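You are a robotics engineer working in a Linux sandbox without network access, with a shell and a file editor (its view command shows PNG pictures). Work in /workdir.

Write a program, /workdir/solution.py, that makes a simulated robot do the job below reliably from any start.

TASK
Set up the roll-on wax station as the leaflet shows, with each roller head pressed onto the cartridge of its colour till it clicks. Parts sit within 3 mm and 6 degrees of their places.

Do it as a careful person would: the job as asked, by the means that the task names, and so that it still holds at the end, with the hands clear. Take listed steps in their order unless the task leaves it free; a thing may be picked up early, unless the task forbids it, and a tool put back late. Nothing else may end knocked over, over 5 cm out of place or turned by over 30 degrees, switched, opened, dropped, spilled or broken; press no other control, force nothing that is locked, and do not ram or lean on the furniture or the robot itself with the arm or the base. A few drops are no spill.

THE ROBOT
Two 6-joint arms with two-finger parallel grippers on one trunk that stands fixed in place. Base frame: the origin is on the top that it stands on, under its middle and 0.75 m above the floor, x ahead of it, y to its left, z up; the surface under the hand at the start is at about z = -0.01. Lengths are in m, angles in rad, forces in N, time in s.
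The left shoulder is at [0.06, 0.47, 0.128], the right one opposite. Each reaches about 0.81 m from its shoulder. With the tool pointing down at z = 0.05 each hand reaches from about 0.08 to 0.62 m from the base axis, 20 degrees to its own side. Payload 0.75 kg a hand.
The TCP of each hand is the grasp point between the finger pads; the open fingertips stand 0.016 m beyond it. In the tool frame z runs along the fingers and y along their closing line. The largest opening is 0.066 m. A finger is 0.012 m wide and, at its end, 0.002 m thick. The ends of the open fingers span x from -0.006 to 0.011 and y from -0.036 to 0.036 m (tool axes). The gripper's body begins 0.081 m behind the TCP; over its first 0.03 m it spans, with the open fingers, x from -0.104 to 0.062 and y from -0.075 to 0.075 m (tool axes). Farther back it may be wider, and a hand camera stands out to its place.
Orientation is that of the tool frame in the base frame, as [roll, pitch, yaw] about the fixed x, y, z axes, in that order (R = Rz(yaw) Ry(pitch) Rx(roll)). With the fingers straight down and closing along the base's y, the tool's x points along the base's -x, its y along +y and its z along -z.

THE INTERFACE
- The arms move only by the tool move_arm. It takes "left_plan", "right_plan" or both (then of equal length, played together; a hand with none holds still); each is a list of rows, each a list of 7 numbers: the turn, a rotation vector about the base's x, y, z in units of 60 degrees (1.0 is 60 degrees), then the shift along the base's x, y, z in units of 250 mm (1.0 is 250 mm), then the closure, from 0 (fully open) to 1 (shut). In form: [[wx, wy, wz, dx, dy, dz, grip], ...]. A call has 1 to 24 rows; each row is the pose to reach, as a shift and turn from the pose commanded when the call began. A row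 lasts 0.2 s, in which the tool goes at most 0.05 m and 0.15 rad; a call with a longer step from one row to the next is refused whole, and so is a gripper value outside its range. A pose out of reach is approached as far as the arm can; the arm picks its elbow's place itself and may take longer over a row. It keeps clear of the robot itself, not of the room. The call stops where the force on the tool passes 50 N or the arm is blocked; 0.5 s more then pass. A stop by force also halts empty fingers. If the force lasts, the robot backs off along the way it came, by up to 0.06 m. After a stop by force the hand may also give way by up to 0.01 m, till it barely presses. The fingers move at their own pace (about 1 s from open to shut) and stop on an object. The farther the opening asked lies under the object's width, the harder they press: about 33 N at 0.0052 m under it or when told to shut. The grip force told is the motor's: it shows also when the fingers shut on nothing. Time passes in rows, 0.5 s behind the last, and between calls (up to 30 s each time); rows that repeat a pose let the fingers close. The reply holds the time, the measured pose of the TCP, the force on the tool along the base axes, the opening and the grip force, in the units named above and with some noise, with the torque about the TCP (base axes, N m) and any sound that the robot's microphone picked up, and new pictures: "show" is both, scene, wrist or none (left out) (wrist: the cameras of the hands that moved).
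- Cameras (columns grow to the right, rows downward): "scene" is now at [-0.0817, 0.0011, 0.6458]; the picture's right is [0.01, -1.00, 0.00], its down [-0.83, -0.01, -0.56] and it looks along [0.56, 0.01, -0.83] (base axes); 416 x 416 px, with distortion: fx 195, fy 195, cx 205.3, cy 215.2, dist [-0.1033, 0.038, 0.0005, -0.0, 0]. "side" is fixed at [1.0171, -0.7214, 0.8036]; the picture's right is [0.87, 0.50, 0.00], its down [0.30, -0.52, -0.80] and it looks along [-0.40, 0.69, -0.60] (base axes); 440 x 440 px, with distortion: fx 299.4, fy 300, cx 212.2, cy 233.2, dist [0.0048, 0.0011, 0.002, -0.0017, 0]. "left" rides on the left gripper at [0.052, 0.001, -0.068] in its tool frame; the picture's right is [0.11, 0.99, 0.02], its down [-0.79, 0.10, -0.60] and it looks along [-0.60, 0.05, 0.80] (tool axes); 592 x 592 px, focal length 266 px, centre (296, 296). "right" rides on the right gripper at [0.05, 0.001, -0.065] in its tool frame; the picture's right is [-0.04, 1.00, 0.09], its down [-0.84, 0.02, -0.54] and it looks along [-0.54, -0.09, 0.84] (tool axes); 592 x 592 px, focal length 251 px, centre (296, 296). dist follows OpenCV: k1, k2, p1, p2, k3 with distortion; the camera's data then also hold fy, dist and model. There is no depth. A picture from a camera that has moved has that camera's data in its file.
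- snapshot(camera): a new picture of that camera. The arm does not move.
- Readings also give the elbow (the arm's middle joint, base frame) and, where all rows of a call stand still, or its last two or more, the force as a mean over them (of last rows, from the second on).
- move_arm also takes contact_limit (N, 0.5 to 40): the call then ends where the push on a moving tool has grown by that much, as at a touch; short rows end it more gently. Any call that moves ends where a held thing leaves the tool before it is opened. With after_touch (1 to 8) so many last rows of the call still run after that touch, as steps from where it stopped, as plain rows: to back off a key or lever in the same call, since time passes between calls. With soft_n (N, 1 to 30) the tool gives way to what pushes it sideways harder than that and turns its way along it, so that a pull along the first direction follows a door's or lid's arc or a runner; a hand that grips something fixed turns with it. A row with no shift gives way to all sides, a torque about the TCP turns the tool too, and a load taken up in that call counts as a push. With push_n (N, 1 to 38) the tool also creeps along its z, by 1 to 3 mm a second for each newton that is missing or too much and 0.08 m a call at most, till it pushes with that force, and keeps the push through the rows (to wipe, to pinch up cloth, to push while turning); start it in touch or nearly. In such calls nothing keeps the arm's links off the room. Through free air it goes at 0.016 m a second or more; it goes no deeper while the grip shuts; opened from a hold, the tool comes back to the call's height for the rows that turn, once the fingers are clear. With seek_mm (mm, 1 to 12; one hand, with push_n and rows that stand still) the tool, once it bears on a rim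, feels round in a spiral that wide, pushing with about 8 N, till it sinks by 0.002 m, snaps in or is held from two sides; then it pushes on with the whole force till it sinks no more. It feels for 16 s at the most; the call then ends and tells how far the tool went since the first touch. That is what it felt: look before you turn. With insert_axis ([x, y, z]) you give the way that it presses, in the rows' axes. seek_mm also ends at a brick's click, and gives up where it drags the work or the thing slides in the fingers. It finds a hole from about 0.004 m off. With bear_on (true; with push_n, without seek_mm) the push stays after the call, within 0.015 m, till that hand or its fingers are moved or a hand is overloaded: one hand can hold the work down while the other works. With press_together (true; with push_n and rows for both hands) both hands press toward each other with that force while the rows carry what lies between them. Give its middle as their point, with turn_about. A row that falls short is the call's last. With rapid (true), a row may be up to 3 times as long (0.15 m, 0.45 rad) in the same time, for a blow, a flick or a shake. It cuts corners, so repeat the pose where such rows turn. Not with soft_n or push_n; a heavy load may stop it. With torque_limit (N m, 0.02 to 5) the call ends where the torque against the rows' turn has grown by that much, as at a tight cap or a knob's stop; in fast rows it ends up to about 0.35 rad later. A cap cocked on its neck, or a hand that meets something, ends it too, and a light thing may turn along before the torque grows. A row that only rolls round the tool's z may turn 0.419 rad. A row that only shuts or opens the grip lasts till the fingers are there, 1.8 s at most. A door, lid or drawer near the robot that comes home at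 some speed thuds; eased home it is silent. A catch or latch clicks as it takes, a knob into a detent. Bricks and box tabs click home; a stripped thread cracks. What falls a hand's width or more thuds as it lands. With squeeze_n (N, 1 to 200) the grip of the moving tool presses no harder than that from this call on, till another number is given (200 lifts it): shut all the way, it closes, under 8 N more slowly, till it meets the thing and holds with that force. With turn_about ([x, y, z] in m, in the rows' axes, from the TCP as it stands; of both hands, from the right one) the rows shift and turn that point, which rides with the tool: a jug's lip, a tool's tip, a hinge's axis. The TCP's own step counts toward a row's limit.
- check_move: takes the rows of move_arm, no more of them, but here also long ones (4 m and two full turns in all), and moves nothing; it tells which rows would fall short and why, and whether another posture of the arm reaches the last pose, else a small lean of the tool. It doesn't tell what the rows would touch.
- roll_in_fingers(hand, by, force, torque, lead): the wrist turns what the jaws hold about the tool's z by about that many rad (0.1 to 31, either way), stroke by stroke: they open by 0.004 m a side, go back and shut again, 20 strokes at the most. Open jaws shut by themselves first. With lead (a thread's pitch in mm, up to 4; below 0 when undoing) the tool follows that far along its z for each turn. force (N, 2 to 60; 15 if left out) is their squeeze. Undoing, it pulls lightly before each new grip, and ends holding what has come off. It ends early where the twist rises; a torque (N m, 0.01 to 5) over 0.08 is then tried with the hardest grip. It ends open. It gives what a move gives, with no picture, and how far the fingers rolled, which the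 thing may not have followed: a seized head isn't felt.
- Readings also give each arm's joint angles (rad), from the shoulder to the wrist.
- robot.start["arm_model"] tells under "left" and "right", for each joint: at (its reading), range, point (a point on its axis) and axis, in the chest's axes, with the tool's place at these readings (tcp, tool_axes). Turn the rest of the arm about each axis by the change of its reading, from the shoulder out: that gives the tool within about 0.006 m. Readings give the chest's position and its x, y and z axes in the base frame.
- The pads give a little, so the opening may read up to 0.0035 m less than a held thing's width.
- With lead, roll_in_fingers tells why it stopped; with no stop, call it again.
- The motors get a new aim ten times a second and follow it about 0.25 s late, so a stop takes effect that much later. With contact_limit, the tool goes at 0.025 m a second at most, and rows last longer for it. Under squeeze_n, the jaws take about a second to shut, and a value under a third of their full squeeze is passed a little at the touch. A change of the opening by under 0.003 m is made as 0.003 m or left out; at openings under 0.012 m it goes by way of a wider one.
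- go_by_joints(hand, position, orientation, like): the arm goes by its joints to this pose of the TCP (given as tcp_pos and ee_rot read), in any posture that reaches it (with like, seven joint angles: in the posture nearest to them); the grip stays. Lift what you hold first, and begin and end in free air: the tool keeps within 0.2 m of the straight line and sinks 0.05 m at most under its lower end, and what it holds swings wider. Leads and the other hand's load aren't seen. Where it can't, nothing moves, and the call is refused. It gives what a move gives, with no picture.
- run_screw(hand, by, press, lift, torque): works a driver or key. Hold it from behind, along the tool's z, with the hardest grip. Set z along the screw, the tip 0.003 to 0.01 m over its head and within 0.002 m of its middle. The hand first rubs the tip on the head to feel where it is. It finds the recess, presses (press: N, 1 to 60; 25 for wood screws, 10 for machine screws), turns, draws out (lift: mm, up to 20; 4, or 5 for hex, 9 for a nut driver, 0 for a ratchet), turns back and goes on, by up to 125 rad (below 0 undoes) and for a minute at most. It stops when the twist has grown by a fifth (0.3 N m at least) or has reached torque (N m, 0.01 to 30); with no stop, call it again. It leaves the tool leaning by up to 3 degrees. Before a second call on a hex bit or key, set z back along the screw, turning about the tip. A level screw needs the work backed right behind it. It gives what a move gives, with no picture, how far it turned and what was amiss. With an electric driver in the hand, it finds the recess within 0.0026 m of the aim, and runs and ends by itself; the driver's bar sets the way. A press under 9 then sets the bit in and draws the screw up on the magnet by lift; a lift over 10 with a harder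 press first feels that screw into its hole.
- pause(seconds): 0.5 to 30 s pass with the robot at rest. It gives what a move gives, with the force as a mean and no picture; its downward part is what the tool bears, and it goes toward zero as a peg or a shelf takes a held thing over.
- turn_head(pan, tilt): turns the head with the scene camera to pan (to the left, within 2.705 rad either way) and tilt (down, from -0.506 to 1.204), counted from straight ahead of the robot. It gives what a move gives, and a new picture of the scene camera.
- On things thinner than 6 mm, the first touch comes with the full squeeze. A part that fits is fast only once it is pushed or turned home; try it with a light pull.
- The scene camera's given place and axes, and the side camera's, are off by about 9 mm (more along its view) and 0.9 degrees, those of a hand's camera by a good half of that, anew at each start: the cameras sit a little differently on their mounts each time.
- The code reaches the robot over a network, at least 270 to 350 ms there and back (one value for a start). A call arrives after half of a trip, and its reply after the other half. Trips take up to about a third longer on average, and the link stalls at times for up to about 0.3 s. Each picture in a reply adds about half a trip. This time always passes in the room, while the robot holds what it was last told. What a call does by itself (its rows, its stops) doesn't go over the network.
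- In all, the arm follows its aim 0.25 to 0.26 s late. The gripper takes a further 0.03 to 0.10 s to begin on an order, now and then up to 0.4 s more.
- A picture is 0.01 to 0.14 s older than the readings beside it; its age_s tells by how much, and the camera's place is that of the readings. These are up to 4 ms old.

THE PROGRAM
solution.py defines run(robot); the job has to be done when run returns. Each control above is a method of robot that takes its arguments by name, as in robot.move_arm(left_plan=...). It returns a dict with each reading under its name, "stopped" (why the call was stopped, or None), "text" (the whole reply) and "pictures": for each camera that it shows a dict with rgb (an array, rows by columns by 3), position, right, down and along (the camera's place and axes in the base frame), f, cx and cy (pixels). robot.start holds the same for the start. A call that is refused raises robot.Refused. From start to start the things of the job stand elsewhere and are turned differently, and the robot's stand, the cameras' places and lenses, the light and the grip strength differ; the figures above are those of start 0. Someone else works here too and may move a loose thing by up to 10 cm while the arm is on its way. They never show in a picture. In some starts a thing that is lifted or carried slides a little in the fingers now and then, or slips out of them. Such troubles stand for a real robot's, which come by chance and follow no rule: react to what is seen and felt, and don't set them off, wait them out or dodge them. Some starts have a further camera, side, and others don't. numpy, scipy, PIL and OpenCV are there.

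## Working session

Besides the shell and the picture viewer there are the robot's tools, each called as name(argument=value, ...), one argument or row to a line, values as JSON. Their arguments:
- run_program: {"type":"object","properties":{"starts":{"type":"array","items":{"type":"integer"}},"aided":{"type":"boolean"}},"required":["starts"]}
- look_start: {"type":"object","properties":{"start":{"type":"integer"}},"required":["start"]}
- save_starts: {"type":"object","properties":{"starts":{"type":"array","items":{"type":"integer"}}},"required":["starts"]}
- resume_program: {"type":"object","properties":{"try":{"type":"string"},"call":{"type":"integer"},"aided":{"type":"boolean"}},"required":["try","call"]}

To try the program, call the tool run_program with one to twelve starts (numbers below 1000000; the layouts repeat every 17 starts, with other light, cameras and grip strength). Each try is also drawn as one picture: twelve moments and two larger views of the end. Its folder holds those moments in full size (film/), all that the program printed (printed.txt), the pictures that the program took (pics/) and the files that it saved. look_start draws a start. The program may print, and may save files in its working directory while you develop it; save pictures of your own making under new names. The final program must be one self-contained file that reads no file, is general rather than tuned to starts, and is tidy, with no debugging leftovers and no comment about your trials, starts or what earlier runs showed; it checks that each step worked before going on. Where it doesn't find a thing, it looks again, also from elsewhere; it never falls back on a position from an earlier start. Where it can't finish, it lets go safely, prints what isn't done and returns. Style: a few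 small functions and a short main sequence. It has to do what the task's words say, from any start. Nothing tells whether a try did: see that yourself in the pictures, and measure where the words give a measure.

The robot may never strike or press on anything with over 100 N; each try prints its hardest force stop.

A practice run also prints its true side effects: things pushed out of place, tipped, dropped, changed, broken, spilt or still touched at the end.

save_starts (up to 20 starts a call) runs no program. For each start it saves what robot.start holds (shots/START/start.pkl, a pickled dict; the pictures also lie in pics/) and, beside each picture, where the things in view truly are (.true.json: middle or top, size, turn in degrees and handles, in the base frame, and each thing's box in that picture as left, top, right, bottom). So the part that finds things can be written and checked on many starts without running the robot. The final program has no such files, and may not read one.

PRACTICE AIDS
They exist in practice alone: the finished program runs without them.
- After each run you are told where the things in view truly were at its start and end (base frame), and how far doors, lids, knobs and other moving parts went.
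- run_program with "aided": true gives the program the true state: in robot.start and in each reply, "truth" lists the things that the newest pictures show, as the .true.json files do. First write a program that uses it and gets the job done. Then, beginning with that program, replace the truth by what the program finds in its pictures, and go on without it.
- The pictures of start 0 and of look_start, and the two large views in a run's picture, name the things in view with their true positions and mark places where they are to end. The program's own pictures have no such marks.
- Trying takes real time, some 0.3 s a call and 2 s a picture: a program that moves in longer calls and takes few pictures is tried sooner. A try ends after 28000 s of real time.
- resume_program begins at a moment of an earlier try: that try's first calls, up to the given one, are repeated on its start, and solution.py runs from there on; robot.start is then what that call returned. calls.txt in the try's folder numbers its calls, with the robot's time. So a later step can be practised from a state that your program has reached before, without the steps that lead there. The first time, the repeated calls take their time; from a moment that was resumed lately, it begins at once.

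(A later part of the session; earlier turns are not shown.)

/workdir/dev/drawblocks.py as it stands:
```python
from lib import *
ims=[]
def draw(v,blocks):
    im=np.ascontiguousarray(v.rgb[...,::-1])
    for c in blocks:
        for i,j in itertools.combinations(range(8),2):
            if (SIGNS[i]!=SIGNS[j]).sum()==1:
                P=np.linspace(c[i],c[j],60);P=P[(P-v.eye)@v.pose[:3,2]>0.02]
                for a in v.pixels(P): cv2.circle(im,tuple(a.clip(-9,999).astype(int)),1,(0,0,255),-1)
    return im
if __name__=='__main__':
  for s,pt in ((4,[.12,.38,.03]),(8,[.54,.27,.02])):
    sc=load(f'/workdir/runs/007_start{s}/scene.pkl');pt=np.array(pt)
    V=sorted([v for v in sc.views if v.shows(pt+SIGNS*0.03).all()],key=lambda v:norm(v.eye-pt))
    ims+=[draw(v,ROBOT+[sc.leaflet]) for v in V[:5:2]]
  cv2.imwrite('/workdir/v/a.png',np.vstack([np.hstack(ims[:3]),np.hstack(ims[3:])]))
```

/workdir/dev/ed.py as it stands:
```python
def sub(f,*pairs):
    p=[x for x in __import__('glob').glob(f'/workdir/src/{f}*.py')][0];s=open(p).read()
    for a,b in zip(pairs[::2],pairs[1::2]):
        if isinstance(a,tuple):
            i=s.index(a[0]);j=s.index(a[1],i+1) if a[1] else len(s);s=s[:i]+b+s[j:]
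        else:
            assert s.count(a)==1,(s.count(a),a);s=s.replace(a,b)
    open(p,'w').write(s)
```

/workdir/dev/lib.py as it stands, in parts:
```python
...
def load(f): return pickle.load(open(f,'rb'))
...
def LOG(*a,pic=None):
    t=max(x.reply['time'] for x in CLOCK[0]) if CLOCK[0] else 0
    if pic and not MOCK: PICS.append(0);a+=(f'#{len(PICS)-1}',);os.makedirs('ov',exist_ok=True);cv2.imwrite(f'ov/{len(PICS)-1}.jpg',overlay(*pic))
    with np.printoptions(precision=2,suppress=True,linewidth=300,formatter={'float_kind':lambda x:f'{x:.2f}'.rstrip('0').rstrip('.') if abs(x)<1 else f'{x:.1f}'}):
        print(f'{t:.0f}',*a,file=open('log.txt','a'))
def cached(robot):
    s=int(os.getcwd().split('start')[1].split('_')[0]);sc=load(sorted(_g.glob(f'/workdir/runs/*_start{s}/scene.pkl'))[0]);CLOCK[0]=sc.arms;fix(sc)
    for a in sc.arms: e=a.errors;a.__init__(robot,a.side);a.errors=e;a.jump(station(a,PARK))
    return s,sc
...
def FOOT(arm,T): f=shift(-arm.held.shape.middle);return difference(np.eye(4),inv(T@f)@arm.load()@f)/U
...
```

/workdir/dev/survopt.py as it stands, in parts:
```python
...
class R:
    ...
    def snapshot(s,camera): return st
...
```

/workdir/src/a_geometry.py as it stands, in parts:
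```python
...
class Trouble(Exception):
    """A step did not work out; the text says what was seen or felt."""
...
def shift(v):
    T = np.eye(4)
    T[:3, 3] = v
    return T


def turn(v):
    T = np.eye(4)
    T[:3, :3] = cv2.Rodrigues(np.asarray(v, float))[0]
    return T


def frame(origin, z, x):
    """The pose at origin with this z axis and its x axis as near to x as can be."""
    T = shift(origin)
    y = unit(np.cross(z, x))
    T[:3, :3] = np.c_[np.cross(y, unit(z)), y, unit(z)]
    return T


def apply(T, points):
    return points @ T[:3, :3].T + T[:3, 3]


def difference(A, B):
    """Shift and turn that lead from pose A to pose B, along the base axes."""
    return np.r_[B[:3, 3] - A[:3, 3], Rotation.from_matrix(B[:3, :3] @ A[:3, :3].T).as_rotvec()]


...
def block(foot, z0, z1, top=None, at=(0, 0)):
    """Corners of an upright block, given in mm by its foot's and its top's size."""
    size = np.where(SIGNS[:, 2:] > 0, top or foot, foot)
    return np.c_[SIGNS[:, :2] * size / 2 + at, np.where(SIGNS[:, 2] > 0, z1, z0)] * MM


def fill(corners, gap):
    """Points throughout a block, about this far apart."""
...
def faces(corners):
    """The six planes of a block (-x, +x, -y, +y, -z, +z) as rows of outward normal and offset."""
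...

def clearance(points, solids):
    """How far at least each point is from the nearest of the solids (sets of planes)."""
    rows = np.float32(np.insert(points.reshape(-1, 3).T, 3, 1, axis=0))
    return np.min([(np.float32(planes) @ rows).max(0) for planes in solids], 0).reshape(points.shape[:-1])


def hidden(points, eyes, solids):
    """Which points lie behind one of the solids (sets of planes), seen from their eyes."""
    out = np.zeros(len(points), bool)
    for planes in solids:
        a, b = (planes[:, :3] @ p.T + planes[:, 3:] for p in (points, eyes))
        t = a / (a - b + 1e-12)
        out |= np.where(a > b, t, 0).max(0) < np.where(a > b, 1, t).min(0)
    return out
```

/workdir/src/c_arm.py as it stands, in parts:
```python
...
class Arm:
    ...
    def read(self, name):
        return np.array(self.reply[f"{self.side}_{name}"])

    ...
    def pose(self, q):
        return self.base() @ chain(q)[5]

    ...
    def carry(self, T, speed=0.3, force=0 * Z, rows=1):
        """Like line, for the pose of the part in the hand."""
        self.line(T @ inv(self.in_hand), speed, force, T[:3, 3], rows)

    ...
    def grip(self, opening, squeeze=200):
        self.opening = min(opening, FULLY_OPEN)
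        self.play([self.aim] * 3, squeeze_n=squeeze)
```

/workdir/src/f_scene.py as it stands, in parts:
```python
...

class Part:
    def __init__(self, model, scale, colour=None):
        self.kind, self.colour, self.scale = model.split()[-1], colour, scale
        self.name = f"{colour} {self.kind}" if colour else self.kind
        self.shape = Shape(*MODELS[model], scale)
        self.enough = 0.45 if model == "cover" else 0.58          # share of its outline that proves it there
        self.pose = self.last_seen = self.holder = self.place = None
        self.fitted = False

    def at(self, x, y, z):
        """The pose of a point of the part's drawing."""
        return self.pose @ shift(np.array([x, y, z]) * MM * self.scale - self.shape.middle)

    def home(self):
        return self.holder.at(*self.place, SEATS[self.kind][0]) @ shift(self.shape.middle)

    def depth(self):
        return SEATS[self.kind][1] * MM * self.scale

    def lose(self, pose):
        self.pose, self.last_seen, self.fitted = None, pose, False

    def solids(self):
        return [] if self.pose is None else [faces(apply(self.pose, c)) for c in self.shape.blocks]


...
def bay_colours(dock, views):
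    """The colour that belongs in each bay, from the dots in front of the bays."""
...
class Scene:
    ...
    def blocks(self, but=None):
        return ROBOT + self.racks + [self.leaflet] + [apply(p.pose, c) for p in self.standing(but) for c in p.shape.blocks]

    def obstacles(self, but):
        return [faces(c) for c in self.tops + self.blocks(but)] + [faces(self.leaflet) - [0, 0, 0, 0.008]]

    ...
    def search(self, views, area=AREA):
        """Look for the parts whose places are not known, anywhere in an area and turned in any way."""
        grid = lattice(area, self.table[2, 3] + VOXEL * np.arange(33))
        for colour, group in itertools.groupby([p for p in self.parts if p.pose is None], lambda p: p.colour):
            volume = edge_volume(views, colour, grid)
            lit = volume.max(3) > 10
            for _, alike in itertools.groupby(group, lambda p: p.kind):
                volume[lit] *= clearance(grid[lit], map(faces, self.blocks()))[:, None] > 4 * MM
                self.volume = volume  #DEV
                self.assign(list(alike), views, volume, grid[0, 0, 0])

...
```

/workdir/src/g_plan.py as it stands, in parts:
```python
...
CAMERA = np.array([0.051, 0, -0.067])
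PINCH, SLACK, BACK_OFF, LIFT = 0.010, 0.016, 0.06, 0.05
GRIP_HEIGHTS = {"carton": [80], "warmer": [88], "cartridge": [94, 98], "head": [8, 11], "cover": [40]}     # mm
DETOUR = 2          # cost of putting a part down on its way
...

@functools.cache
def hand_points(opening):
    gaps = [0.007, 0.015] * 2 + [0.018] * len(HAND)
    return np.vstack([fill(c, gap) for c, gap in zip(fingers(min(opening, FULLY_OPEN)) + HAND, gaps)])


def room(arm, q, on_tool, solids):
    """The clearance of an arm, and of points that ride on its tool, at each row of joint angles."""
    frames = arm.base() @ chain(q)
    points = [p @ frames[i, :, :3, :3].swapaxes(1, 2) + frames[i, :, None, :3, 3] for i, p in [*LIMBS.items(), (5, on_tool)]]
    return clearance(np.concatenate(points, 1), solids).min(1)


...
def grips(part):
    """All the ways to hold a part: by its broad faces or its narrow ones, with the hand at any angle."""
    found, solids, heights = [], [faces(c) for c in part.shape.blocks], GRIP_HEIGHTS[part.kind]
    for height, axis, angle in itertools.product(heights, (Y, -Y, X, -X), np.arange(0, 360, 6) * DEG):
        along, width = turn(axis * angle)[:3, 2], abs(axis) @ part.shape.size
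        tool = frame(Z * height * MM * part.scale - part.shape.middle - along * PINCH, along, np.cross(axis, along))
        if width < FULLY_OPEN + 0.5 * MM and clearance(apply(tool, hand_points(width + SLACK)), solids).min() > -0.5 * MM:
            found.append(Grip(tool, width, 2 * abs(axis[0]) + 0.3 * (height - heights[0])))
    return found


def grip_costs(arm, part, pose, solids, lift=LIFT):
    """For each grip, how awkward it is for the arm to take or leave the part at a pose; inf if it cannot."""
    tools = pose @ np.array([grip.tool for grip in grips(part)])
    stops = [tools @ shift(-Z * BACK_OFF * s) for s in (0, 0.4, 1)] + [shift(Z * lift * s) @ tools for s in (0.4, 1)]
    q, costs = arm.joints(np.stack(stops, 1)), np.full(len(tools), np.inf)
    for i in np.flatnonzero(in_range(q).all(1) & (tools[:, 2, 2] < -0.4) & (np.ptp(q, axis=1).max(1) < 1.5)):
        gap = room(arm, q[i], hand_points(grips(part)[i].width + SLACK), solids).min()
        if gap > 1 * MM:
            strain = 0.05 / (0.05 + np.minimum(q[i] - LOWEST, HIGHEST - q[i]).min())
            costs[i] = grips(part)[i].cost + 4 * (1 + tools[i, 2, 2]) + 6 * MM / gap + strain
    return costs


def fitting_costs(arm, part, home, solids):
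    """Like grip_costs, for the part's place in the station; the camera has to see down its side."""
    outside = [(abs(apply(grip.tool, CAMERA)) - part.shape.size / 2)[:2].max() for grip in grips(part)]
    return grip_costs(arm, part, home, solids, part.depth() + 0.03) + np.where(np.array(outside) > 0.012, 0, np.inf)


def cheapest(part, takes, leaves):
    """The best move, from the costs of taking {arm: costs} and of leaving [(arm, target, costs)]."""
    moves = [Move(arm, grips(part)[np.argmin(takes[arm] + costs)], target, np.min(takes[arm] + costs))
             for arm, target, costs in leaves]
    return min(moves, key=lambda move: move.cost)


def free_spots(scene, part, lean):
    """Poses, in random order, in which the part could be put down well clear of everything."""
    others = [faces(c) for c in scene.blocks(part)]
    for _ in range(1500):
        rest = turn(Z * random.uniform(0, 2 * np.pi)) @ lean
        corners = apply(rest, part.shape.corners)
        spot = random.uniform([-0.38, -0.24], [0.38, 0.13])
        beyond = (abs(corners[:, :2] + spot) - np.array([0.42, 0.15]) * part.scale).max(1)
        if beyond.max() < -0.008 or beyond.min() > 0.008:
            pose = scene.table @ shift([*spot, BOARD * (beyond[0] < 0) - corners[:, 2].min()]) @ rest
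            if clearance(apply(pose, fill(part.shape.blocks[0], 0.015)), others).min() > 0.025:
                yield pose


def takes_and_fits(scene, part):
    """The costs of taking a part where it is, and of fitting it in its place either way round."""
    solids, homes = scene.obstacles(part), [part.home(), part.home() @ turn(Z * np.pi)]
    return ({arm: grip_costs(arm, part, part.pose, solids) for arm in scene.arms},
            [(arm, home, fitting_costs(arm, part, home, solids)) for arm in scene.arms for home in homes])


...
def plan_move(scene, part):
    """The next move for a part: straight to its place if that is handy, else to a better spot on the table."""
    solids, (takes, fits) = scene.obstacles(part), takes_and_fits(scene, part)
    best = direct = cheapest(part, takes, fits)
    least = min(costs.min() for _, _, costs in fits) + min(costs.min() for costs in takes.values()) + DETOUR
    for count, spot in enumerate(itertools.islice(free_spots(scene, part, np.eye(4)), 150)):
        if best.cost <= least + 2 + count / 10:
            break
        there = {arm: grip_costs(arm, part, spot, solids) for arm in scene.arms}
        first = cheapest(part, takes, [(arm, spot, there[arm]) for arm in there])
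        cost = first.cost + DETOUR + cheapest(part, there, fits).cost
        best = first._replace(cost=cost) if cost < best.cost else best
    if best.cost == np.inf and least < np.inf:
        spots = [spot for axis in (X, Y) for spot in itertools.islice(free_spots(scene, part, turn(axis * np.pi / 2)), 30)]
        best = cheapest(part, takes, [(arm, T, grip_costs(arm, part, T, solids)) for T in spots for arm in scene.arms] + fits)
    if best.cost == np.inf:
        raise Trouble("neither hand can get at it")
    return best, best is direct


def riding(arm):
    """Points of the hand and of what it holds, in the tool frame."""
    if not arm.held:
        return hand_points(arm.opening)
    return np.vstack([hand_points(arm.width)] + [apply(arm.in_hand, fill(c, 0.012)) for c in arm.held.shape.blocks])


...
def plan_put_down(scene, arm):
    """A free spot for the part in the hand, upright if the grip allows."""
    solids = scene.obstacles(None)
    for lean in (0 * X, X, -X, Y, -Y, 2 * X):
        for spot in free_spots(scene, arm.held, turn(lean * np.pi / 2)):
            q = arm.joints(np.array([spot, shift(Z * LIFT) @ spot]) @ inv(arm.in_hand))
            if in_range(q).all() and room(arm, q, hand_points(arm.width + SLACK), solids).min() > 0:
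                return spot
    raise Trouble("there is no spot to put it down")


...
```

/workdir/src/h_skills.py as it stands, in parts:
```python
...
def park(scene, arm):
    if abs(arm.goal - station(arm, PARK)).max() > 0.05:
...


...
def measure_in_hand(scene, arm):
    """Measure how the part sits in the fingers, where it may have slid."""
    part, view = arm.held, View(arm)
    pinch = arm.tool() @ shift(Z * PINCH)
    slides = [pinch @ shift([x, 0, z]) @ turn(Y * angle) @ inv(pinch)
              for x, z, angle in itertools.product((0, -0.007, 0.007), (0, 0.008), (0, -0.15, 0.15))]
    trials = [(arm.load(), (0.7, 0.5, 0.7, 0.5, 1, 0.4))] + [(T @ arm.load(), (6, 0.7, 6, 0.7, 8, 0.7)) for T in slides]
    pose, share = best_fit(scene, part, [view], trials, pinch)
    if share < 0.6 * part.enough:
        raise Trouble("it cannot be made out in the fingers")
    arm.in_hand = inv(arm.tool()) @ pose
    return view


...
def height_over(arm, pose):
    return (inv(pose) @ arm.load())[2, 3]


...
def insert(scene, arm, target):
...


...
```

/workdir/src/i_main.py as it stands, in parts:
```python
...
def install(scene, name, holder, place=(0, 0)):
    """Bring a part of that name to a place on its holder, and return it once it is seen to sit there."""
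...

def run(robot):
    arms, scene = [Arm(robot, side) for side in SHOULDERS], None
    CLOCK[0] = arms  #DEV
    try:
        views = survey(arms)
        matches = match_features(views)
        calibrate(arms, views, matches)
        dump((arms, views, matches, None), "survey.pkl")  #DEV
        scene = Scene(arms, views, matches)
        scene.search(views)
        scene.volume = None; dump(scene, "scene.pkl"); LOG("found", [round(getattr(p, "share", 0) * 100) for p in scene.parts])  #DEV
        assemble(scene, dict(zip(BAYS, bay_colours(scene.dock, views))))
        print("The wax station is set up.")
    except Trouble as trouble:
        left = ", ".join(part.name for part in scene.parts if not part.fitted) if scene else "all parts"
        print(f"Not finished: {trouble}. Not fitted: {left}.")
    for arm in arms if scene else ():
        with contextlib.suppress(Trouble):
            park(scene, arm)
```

View /workdir/v/a.png

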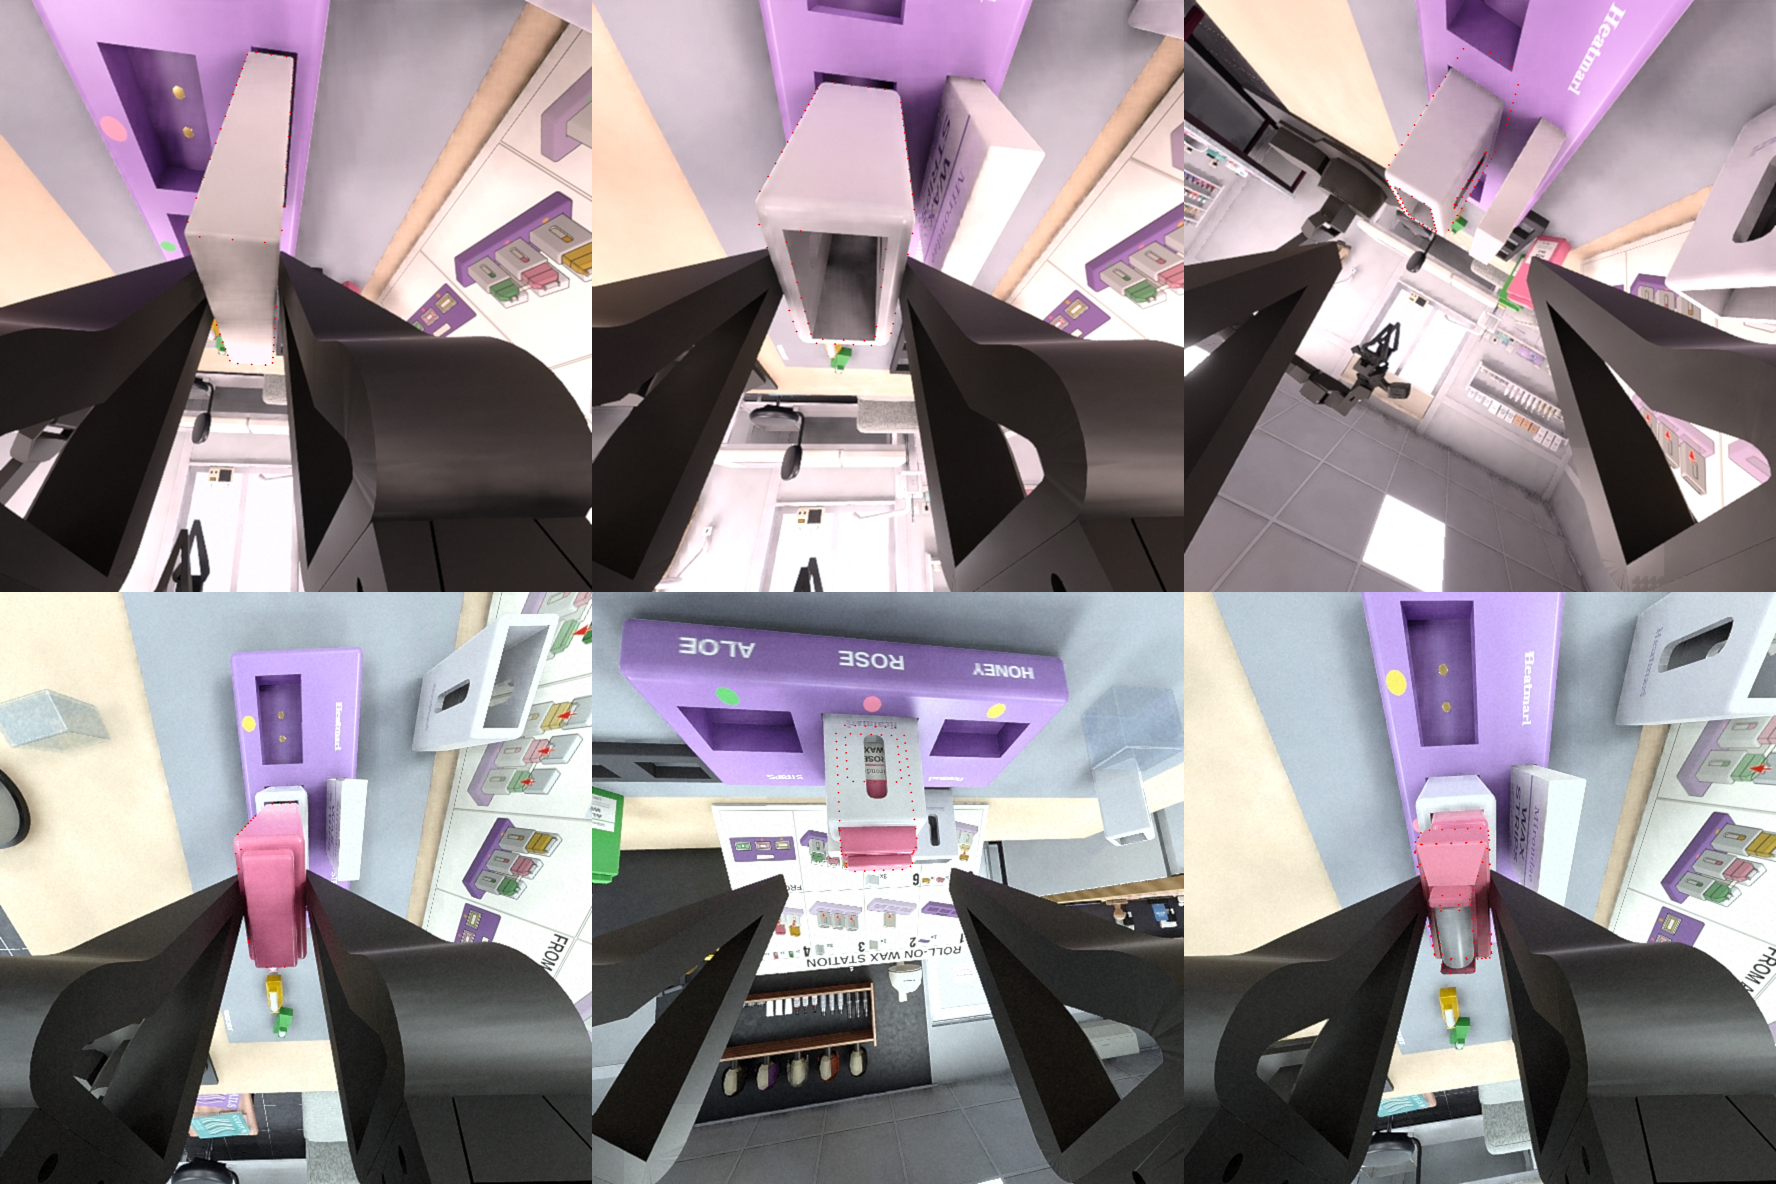

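```bash
cd /workdir/dev && sed -i 's/V\[:5:2\]/V[:3:2]/; s/ims\[:3\]/ims[:2]/; s/ims\[3:\]/ims[2:]/; s#v/a.png#v/b.png#' drawblocks.py && python3 drawblocks.py && echo ok
```

```text
ok
```

View /workdir/v/b.png

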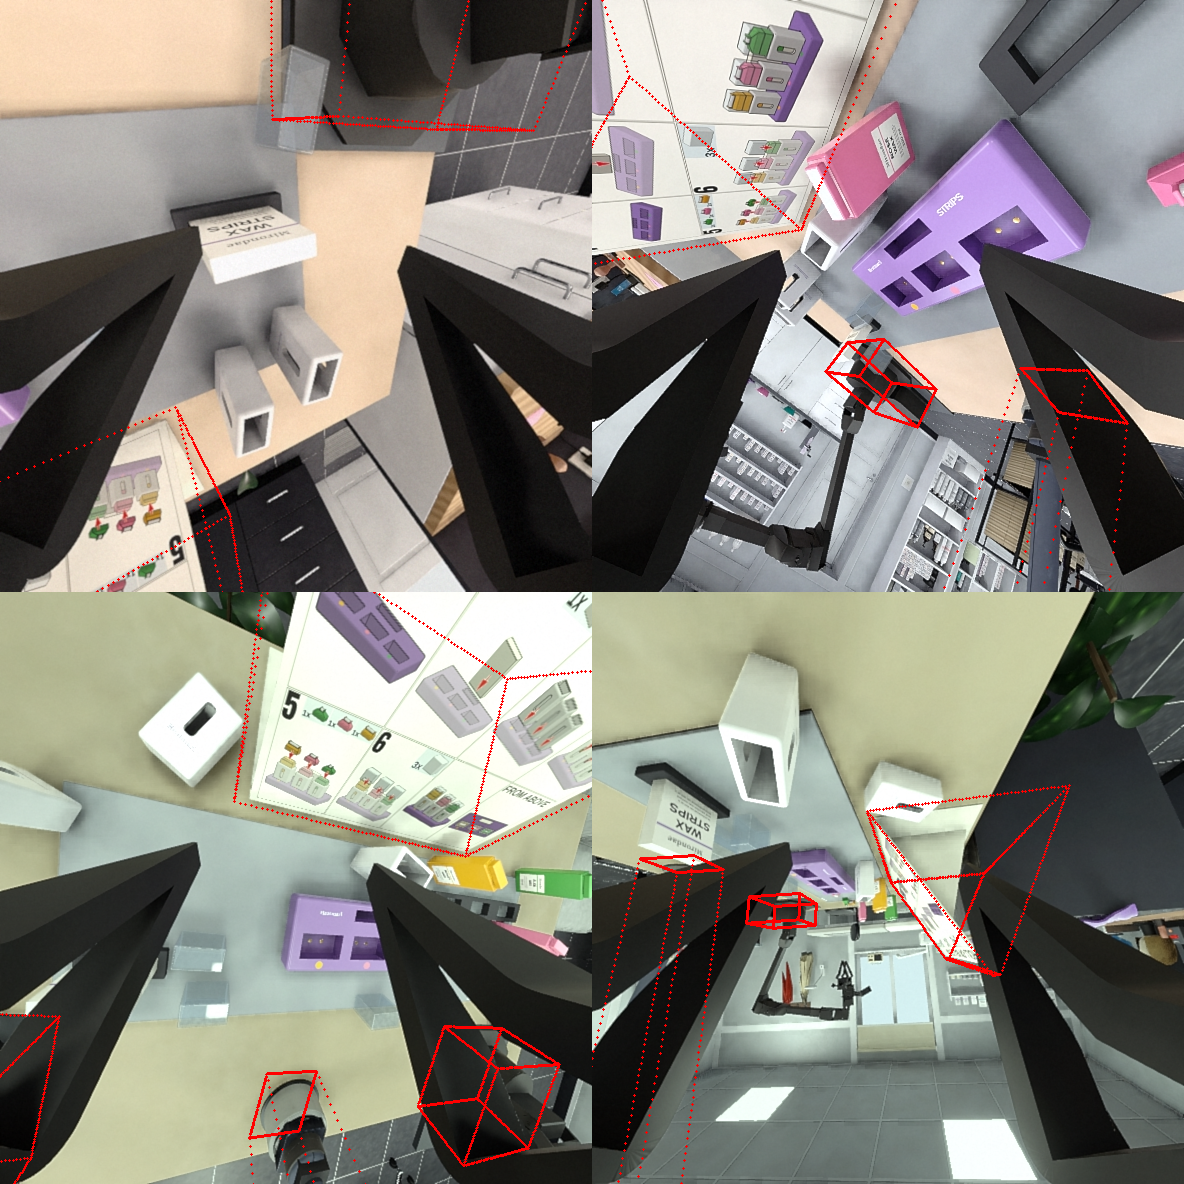

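```bash
cd /workdir/dev && python3 - <<'E'
from ed import sub
sub('f_',('ROBOT = ','\n\n\nclass Part'),'''ROBOT = [block((130, 110), -20, 700, at=(-15, 0))] + [
    block((foot, foot), z0, z1, (top, top), (60, y))
    for y in (-470, 470) for foot, z0, z1, top in ((204, -20, 12, 204), (195, 12, 50, 130), (130, 50, 150, 110))]''')
sub('g_',('GRIP_HEIGHTS =','DETOUR'),'''# How far down the fingertips may reach on each part, as heights in mm.
GRIP_HEIGHTS = {"carton": [74, 40], "warmer": [82, 40], "cartridge": [87.5, 42], "head": [3], "cover": [34, 15]}
''','PINCH, SLACK, BACK_OFF, LIFT = 0.010, 0.016, 0.06, 0.05','''PINCH, TIPS = np.array([2, 0, 10]) * MM, np.array([[-5, 0, 16], [10, 0, 16]]) * MM
SLACK, BACK_OFF, LIFT = 0.016, 0.06, 0.05''',
('    for height, axis, angle in','def grip_costs'),'''    for height, shy, axis, angle in itertools.product(heights, (0, 3.5), (Y, -Y, X, -X), np.arange(0, 360, 6) * DEG):
        along, width = turn(axis * angle)[:3, 2], abs(axis) @ part.shape.size
        tool = frame(-along * shy * MM, along, np.cross(axis, along)) @ shift(-PINCH)
        tool[2, 3] += height * MM * part.scale - part.shape.middle[2] - apply(tool, TIPS)[:, 2].min()
        if (width < FULLY_OPEN + 0.5 * MM and (not shy or axis[0] and part.colour)
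                and clearance(apply(tool, hand_points(width + SLACK)), solids).min() > -0.5 * MM):
            found.append(Grip(tool, width, 2 * abs(axis[0]) + heights.index(height) + 0.3 * shy))
    return found


''','''            costs[i] = grips(part)[i].cost + 4 * (1 + tools[i, 2, 2]) + 6 * MM / gap + strain
''','''            lever = norm(apply(tools[i], PINCH)[:2] - pose[:2, 3])
            costs[i] = grips(part)[i].cost + 4 * (1 + tools[i, 2, 2]) + 6 * MM / gap + strain + lever / 0.04
''','''    """Like grip_costs, for the part's place in the station; the camera has to see down its side."""
    outside = [(abs(apply(grip.tool, CAMERA)) - part.shape.size / 2)[:2].max() for grip in grips(part)]
    return grip_costs(arm, part, home, solids, part.depth() + 0.03) + np.where(np.array(outside) > 0.012, 0, np.inf)
''','''    """Like grip_costs, for the part's place: held by its broad faces, with the camera looking down its side."""
    apt = [grip.width == part.shape.size[1] and abs(apply(grip.tool, CAMERA)[0]) > part.shape.size[0] / 2 + 0.012
           and grip.tool[2, 2] < -0.6 for grip in grips(part)]
    return grip_costs(arm, part, home, solids, part.depth() + 0.03) + np.where(apt, 0, np.inf)
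''')
sub('h_','shift(Z * PINCH)','shift(PINCH)')
E
export OMP_NUM_THREADS=1; time (echo 0 1 2 3 4 5 6 8 | xargs -n1 -P2 timeout 250 python3 mock.py 2>&1 | uniq | tail -70)
```

```text
1 ok cpu 77 sim 762 moves 15 
   green cartridge right relay [ 0.14 -0.01] cost 8.6 width 0.050 tilt [0.27 0.16] 
   green cartridge right relay [ 0.26 -0.15] cost 19.0 width 0.050 tilt [24.0 66.2]
2 ok cpu 52 sim 742 moves 15 
   pink head right relay [ 0.33 -0.41] cost 7.5 width 0.048 tilt [8.6 12.1] 
   pink head right relay [ 0.23 -0.05] cost 16.8 width 0.048 tilt [30.0 59.8]
3 ok cpu 24 sim 697 moves 13
4 ok cpu 33 sim 739 moves 14 
   cover right relay [ 0.31 -0.3 ] cost 12.2 width 0.057 tilt [36.2 54.0]
0 ok cpu 227 sim 953 moves 20 
   green cartridge right relay [ 0.18 -0.06] cost 9.1 width 0.049 tilt [0.58 0.07] 
   green cartridge right relay [ 0.17 -0.05] cost 8.3 width 0.049 tilt [0.07 0.07] 
   green cartridge right relay [ 0.16 -0.03] cost 8.3 width 0.049 tilt [0.07 0.07] 
   green cartridge right relay [ 0.18 -0.03] cost 8.3 width 0.049 tilt [0.07 0.07] 
   green cartridge right relay [ 0.28 -0.21] cost 15.6 width 0.049 tilt [24.0 66.0] 
   yellow head right relay [ 0.21 -0.12] cost 7.1 width 0.049 tilt [11.6 6.0] 
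   yellow head right relay [0.14 0.05] cost 16.4 width 0.049 tilt [36.0 54.1]
6 ok cpu 109 sim 797 moves 18 
   yellow head right relay [ 0.13 -0.2 ] cost 7.8 width 0.048 tilt [4.4 11.9] 
   yellow head right relay [ 0.17 -0.02] cost 6.7 width 0.048 tilt [0.14 0.14] 
   yellow head left relay [0.17 0.04] cost 6.7 width 0.048 tilt [0.14 0.14] 
   yellow head left relay [0.41 0.17] cost 6.7 width 0.048 tilt [0.14 0.14] 
   yellow head left relay [0.4  0.23] cost 16.6 width 0.048 tilt [30.0 59.9]
5 ok cpu 176 sim 942 moves 21 
   green cartridge right relay [ 0.09 -0.23] cost 8.6 width 0.050 tilt [0.3 0.13] 
   green cartridge right relay [ 0.21 -0.14] cost 14.9 width 0.050 tilt [24.0 66.1] 
   pink head right relay [ 0.15 -0.02] cost 7.8 width 0.050 tilt [13.1 5.9] 
   pink head right relay [ 0.23 -0.05] cost 6.6 width 0.050 tilt [0.13 0.13] 
   pink head right relay [0.12 0.03] cost 6.6 width 0.050 tilt [0.13 0.13] 
   pink head left relay [0.38 0.2 ] cost 6.6 width 0.050 tilt [0.13 0.13] 
   pink head left relay [0.4  0.19] cost 6.6 width 0.050 tilt [0.13 0.13] 
   pink head left relay [0.11 0.06] cost 16.7 width 0.050 tilt [42.0 48.1]
8 ok cpu 63 sim 771 moves 16 
   warmer left relay [0.37 0.24] cost 10.1 width 0.064 tilt [29.4 30.0] 
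   warmer left relay [0.39 0.27] cost 10.8 width 0.064 tilt [42.0 48.0] 
   yellow head right relay [ 0.25 -0.25] cost 16.0 width 0.050 tilt [32.1 54.2]
real	6m41.396s
user	12m26.866s
sys	0m12.589s
```

```bash
cd /workdir/dev && python3 - <<'E'
from ed import sub
sub('a_',('def clearance','def hidden'),'''def clearance(points, solids, most=0.05):
    """How far at least each point is from the nearest of the solids (sets of planes), up to `most`."""
    rows, solids = np.ones((4, points.size // 3), np.float32), np.asarray(solids, np.float32)
    rows[:3] = points.reshape(-1, 3).T
    near = np.minimum(solids * rows.min(1), solids * rows.max(1)).sum(2).max(1) < most
    return (solids[near] @ rows).max(1).min(0, initial=most).reshape(points.shape[:-1])


''')
sub('f_','clearance(grid[lit], map(faces, self.blocks()))[:, None] > 4 * MM','np.all([clearance(grid[lit], [faces(c)]) > 4 * MM for c in self.blocks()], 0)[:, None]',
'return [faces(c) for c in self.tops + self.blocks(but)] + [faces(self.leaflet) - [0, 0, 0, 0.008]]','return np.float32([faces(c) for c in self.tops + self.blocks(but)] + [faces(self.leaflet) - [0, 0, 0, 0.008]])')
sub('f_',('            lit = volume.max(3) > 10','                self.volume'),'''            lit = volume.max(3) > 10
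            for _, alike in itertools.groupby(group, lambda p: p.kind):
                volume[lit] *= np.hstack([clearance(some, [faces(c) for c in self.blocks()], 5 * MM) > 4 * MM
                                          for some in np.array_split(grid[lit], 20)])[:, None]
''')
sub('a_','rows.min(1), solids * rows.max(1)','rows.min(1, initial=9), solids * rows.max(1, initial=-9)')
sub('g_',('    points = [p @ frames','\n\n\n@functools.cache\ndef grips'),'''    return np.min([clearance(points @ frames[i, :, :3, :3].swapaxes(1, 2) + frames[i, :, None, :3, 3], solids).min(1)
                   for i, points in [*LIMBS.items(), (5, on_tool)]], 0)''','6 * MM / gap','6 * MM / (gap + MM)',
('def free_spots','def takes_and_fits'),'''def free_spots(scene, part, lean):
    """Poses, tipped by so many quarter turns, in which the part could be put down well clear of everything."""
    others, body = np.float32([faces(c) for c in scene.blocks(part)]), fill(part.shape.blocks[0], 0.015)
    for *spot, yaw in np.random.default_rng(0).uniform([-0.38, -0.24, 0], [0.38, 0.13, 2 * np.pi], (1000, 3)):
        rest = turn(Z * yaw) @ turn(lean * np.pi / 2)
        corners = apply(rest, part.shape.corners)
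        beyond = (abs(corners[:, :2] + spot) - np.array([0.42, 0.15]) * part.scale).max(1)
        if beyond.max() < -0.008 or beyond.min() > 0.008:
            pose = scene.table @ shift([*spot, BOARD * (beyond[0] < 0) - corners[:, 2].min()]) @ rest
            if pose[0, 3] > 0.15 and clearance(apply(pose, body), others).min() > 0.025:
                yield pose


''',('    solids, (takes, fits) =','def riding'),'''    solids, (takes, fits) = scene.obstacles(part), takes_and_fits(scene, part)
    best = direct = cheapest(part, takes, fits)
    if direct.cost > min(c.min() for _, _, c in fits) + min(c.min() for c in takes.values()) + DETOUR + 1:
        leans = [(0 * X, 100)] + [(X, 60), (Y, 30)] * int(part.pose[2, 2] < 0.9)
        spots = [(T, {arm: grip_costs(arm, part, T, solids) for arm in scene.arms})
                 for lean, count in leans for T in itertools.islice(free_spots(scene, part, lean), count)]
        leaves = fits
        for _ in leans:
            onward = [DETOUR + cheapest(part, there, leaves).cost for _, there in spots]
            leaves = fits + [(arm, T, there[arm] + cost) for (T, there), cost in zip(spots, onward) for arm in there]
        best = cheapest(part, takes, leaves)
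    if best.cost == np.inf:
        raise Trouble("neither hand can get at it")
    return best, best.cost == direct.cost


''','free_spots(scene, arm.held, turn(lean * np.pi / 2))','free_spots(scene, arm.held, lean)')
E
export OMP_NUM_THREADS=1; time (echo 0 1 2 5 6 8 | xargs -n1 -P2 timeout 250 python3 mock.py 2>&1 | uniq | tail -70)
```

```text
1 ok cpu 33 sim 744 moves 15 
   green cartridge right relay [ 0.16 -0.22] cost 23.6 width 0.050 tilt [0.27 0.16] 
   green cartridge right relay [ 0.19 -0.22] cost 13.4 width 0.050 tilt [35.9 53.9]
0 ok cpu 50 sim 855 moves 17 
   green cartridge right relay [ 0.18 -0.08] cost 24.1 width 0.049 tilt [6.0 6.0] 
   green cartridge right relay [ 0.22 -0.23] cost 13.4 width 0.049 tilt [30.0 60.1] 
   yellow head right relay [ 0.18 -0.08] cost 23.1 width 0.049 tilt [11.6 6.0] 
   yellow head right relay [0.16 0.  ] cost 14.4 width 0.049 tilt [36.0 54.1]
2 ok cpu 24 sim 725 moves 15 
   pink head right relay [ 0.35 -0.36] cost 23.7 width 0.048 tilt [14.6 5.8] 
   pink head right relay [ 0.35 -0.4 ] cost 14.7 width 0.048 tilt [36.2 54.0]
6 ok cpu 25 sim 724 moves 15 
   yellow head right relay [ 0.15 -0.01] cost 23.8 width 0.048 tilt [4.4 12.0] 
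   yellow head left relay [0.44 0.27] cost 14.6 width 0.048 tilt [30.0 59.9]
8 ok cpu 26 sim 761 moves 16 
   warmer left relay [0.37 0.24] cost 22.4 width 0.064 tilt [29.4 30.1] 
   warmer left relay [0.4  0.31] cost 10.7 width 0.064 tilt [41.9 47.8] 
   yellow head right relay [ 0.25 -0.25] cost 14.4 width 0.050 tilt [32.1 54.2]
The green cartridge: neither hand can get at it.
5 the green cartridge could not be fitted cpu 91 sim 281 moves 6
real	2m21.262s
user	4m8.207s
sys	0m0.779s
```

```bash
cd /workdir/dev && cat > t.py <<'E'
from lib import *
sc=load('/workdir/runs/007_start5/scene.pkl')
for p in (sc.parts[4],sc.parts[3]):
  G=grips(p);S=sc.obstacles(p);print(p.name,len(G),p.pose[:3,2])
  ang=np.array([round(np.arccos(-g.tool[2,2].clip(-1,1))/DEG) for g in G]);nar=np.array([g.width>0.04 for g in G])
  for lean in (0*X,X):
    t=time.time();sp=list(itertools.islice(free_spots(sc,p,lean),100))
    C=np.array([[grip_costs(a,p,T,S) for a in sc.arms] for T in sp]).min(1)
    print(len(sp),f'{time.time()-t:.0f}s')
    for c in sorted({g.cost for g in G if g.width>.04}):
        m=nar&np.array([g.cost==c for g in G]);print('  ',c,{a:int(np.isfinite(C[:,m&(ang==a)]).any(1).sum()) for a in (0,24,30,36,42,48,54,60,66,90)})
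E
python3 t.py
```

```text
green cartridge 716 [ 1.    0.04 -0.01]
82 6s
   2.0 {0: 82, 24: 82, 30: 82, 36: 81, 42: 80, 48: 77, 54: 73, 60: 68, 66: 56, 90: 0}
   3.0 {0: 82, 24: 82, 30: 80, 36: 74, 42: 68, 48: 52, 54: 37, 60: 29, 66: 22, 90: 0}
   3.05 {0: 82, 24: 82, 30: 82, 36: 81, 42: 80, 48: 77, 54: 72, 60: 68, 66: 55, 90: 0}
   4.05 {0: 82, 24: 82, 30: 80, 36: 73, 42: 68, 48: 54, 54: 38, 60: 27, 66: 21, 90: 0}
6 0s
   2.0 {0: 0, 24: 0, 30: 0, 36: 0, 42: 0, 48: 2, 54: 3, 60: 3, 66: 3, 90: 4}
   3.0 {0: 0, 24: 0, 30: 0, 36: 1, 42: 1, 48: 4, 54: 4, 60: 3, 66: 4, 90: 6}
   3.05 {0: 0, 24: 0, 30: 0, 36: 0, 42: 0, 48: 2, 54: 3, 60: 3, 66: 3, 90: 4}
   4.05 {0: 0, 24: 0, 30: 0, 36: 1, 42: 2, 48: 4, 54: 4, 60: 4, 66: 4, 90: 6}
pink head 360 [ 0.94 -0.07 -0.33]
82 3s
   2.0 {0: 81, 24: 68, 30: 52, 36: 37, 42: 29, 48: 19, 54: 10, 60: 6, 66: 0, 90: 0}
   3.05 {0: 81, 24: 67, 30: 53, 36: 37, 42: 30, 48: 18, 54: 10, 60: 7, 66: 0, 90: 0}
100 2s
   2.0 {0: 0, 24: 0, 30: 3, 36: 7, 42: 12, 48: 17, 54: 23, 60: 32, 66: 46, 90: 96}
   3.05 {0: 0, 24: 0, 30: 3, 36: 7, 42: 13, 48: 18, 54: 24, 60: 40, 66: 47, 90: 98}
```

```bash
cd /workdir/dev && python3 - <<'E'
from ed import sub
sub('g_','(1000, 3)','(8000, 3)','pose[0, 3] > 0.15 and clearance(apply(pose, body), others).min() > 0.025','pose[0, 3] > 0.13 and clearance(apply(pose, body), others).min() > 0.02','[(0 * X, 100)] + [(X, 60), (Y, 30)]','[(0 * X, 120)] + [(X, 80), (Y, 30)]')
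sub('h_','        if height_over(arm, mouth) < -3 * MM:','''        if part.kind == "head" and tap % 4 == 3 and height_over(arm, mouth) > -3 * MM:  #DEV
            for f in (12, 24, 34): arm.carry(mouth, force=-Z * f, rows=4); LOG("test press", f, FOOT(arm, mouth), arm.read("wrist_force"))  #DEV
        if height_over(arm, mouth) < -3 * MM:''')
sub('d_','self.on_tool = on_tool  #DEV','MOUNTS.append((arm.side, difference(np.eye(4), on_tool) / U))  #DEV')
E
echo "MOUNTS=[]" >> lib.py
cat > ../solution.py <<'E'
import sys,traceback; sys.path.insert(0,'/workdir/dev')
from lib import *
def run(robot):
    s,sc=cached(robot);k={4:2,7:1,3:0,1:1}[s];c=list(HEAD_OF)[k]
    try:
        LOG(list(robot.snapshot(camera='left')),bay_colours(sc.dock,sc.views))
        w=install(sc,'warmer',sc.dock,BAYS[k]);ca=install(sc,c+' cartridge',w);install(sc,c+' head',ca);install(sc,'cover',w)
        for a in sc.arms: park(sc,a)
    except Exception: LOG(traceback.format_exc(-3))
    for side in SHOULDERS: LOG(np.std([m for s,m in MOUNTS if s==side],0))
E
sed -i 's/    for _ in range(10):\n        part = None/XX/' ../src/i_main.py; python3 - <<'E'
s=open('/workdir/dev/lib.py').read()
s=s.replace("    if pic and","    if os.path.exists('/workdir/STOP') or os.path.exists('STOP'): os._exit(0)\n    if pic and")
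open('/workdir/dev/lib.py','w').write(s)
E
sed -i 's/^def run(robot):$/import lib\n_L=lib.LOG\ndef L2(*a,**k):\n    _L(*a,**k)\n    if a[0]=="TROUBLE" or a[0]=="TAP" and a[2]>14: raise RuntimeError("enough")\nlib.LOG=L2\ndef run(robot):/' ../solution.py
export OMP_NUM_THREADS=1; timeout 250 python3 mock.py 5 2>&1 | uniq | tail
```

```text
5 ok cpu 56 sim 758 moves 17 
   green cartridge right relay [0.13 0.16] cost 24.3 width 0.050 tilt [6.3 5.9] 
   green cartridge right relay [ 0.29 -0.45] cost 13.4 width 0.050 tilt [35.9 54.1] 
   pink head right relay [ 0.31 -0.38] cost 23.6 width 0.050 tilt [13.1 6.1] 
   pink head right relay [ 0.31 -0.38] cost 14.4 width 0.050 tilt [41.9 48.1]
```

run_program(
  starts=[4,7],
)

```text
start 4: the program ran to its end; ended at 231 s after 115 calls; force stops 0; side effects: wax head2 is still touched; picture: runs/012_start4/film.png
truly, at the start (base frame, m): wax strip carton middle [0.226, 0.309, 0.053], turned 96.0 degrees; roll-on warmer middle [0.366, 0.364, 0.053], turned 173.0 degrees; honey wax cartridge middle [0.361, -0.366, 0.058], turned 135.0 degrees; roller cover middle [0.276, 0.211, 0.031], turned 96.0 degrees; roll-on warmer middle [0.405, 0.292, 0.053], turned 174.0 degrees; rose wax cartridge middle [0.435, -0.059, 0.058], turned -26.0 degrees; roller cover middle [0.138, 0.353, 0.031], turned -9.0 degrees; roll-on warmer middle [0.412, 0.032, 0.053], turned 100.0 degrees; aloe wax cartridge middle [0.485, -0.282, 0.058], turned 131.0 degrees; roller cover middle [0.14, -0.106, 0.012], turned 123.0 degrees; wide roller head middle [0.319, -0.284, 0.02], turned 103.0 degrees; medium roller head middle [0.295, -0.22, 0.02], turned -85.0 degrees; narrow roller head middle [0.313, -0.378, 0.02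], turned -81.0 degrees; wax station leaflet middle [0.582, 0.011, 0.129], turned -83.0 degrees; wax warmer dock middle [0.32, -0.018, 0.024], turned -84.0 degrees; wax kit board middle [0.32, -0.018, 0.007], turned -84.0 degrees
truly, at the end (base frame, m): wax strip carton middle [0.226, 0.308, 0.053], turned 96.0 degrees; roll-on warmer middle [0.366, 0.364, 0.053], turned 173.0 degrees; honey wax cartridge middle [0.361, -0.366, 0.058], turned 135.0 degrees; roller cover middle [0.276, 0.211, 0.031], turned 96.0 degrees; roll-on warmer middle [0.405, 0.292, 0.053], turned 174.0 degrees; rose wax cartridge middle [0.435, -0.059, 0.058], turned -26.0 degrees; roller cover middle [0.138, 0.352, 0.031], turned -9.0 degrees; roll-on warmer middle [0.312, -0.104, 0.069], turned 96.0 degrees; aloe wax cartridge middle [0.31, -0.104, 0.089], turned -84.0 degrees; roller cover middle [0.14, -0.106, 0.012], turned 123.0 degrees; wide roller head middle [0.319, -0.285, 0.02], turned 103.0 degrees; medium roller head middle [0.295, -0.22, 0.02], turned -85.0 degrees; narrow roller head middle [0.307, -0.105, 0.151], turned -84.0 degrees; wax warmer dock middle [0.32, -0.018, 0.024], turned -84.0 degrees; wax kit board middle [0.32, -0.018, 0.007], turned -84.0 degrees; wax station leaflet middle [0.582, 0.011, 0.129], turned -83.0 degrees
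The green head: it did not click.

start 7: the program ran to its end; ended at 137 s after 74 calls; force stops 0; side effects: none; picture: runs/012_start7/film.png
truly, at the start (base frame, m): wax strip carton middle [0.324, 0.302, 0.05], turned 88.0 degrees; roll-on warmer middle [0.528, 0.253, 0.05], turned 101.0 degrees; honey wax cartridge middle [0.492, -0.431, 0.055], turned 95.0 degrees; roller cover middle [0.361, 0.189, 0.029], turned -91.0 degrees; roll-on warmer middle [0.446, 0.278, 0.05], turned 57.0 degrees; rose wax cartridge middle [0.485, -0.229, 0.055], turned -127.0 degrees; roller cover middle [0.262, 0.355, 0.029], turned -14.0 degrees; roll-on warmer middle [0.514, 0.05, 0.05], turned 87.0 degrees; aloe wax cartridge middle [0.492, -0.356, 0.055], turned -145.0 degrees; roller cover middle [0.147, 0.062, 0.021], turned -171.0 degrees; wide roller head middle [0.317, -0.306, 0.017], turned 88.0 degrees; medium roller head middle [0.322, -0.231, 0.017], turned -87.0 degrees; narrow roller head middle [0.323, -0.381, 0.017], turned -108.0 degrees; wax warmer dock middle [0.374, -0.038, 0.021], turned -92.0 degrees; wax kit board middle [0.374, -0.038, 0.004], turned -92.0 degrees; wax station leaflet middle [0.643, -0.046, 0.126], turned -92.0 degrees
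truly, at the end (base frame, m): wax strip carton middle [0.325, 0.302, 0.05], turned 88.0 degrees; roll-on warmer middle [0.528, 0.253, 0.05], turned 101.0 degrees; honey wax cartridge middle [0.492, -0.431, 0.055], turned 95.0 degrees; roller cover middle [0.361, 0.189, 0.029], turned -91.0 degrees; roll-on warmer middle [0.358, -0.038, 0.066], turned -92.0 degrees; rose wax cartridge middle [0.358, -0.037, 0.086], turned -91.0 degrees; roller cover middle [0.262, 0.355, 0.029], turned -14.0 degrees; roll-on warmer middle [0.514, 0.05, 0.05], turned 87.0 degrees; aloe wax cartridge middle [0.492, -0.356, 0.055], turned -145.0 degrees; roller cover middle [0.147, 0.062, 0.021], turned -171.0 degrees; wide roller head middle [0.317, -0.306, 0.017], turned 88.0 degrees; medium roller head middle [0.384, -0.25, 0.017], turned -111.0 degrees; narrow roller head middle [0.323, -0.381, 0.017], turned -108.0 degrees; wax kit board middle [0.374, -0.038, 0.004], turned -92.0 degrees; wax warmer dock middle [0.374, -0.038, 0.021], turned -92.0 degrees; wax station leaflet middle [0.643, -0.046, 0.126], turned -92.0 degrees
The pink head: it is no longer where it was seen.
```

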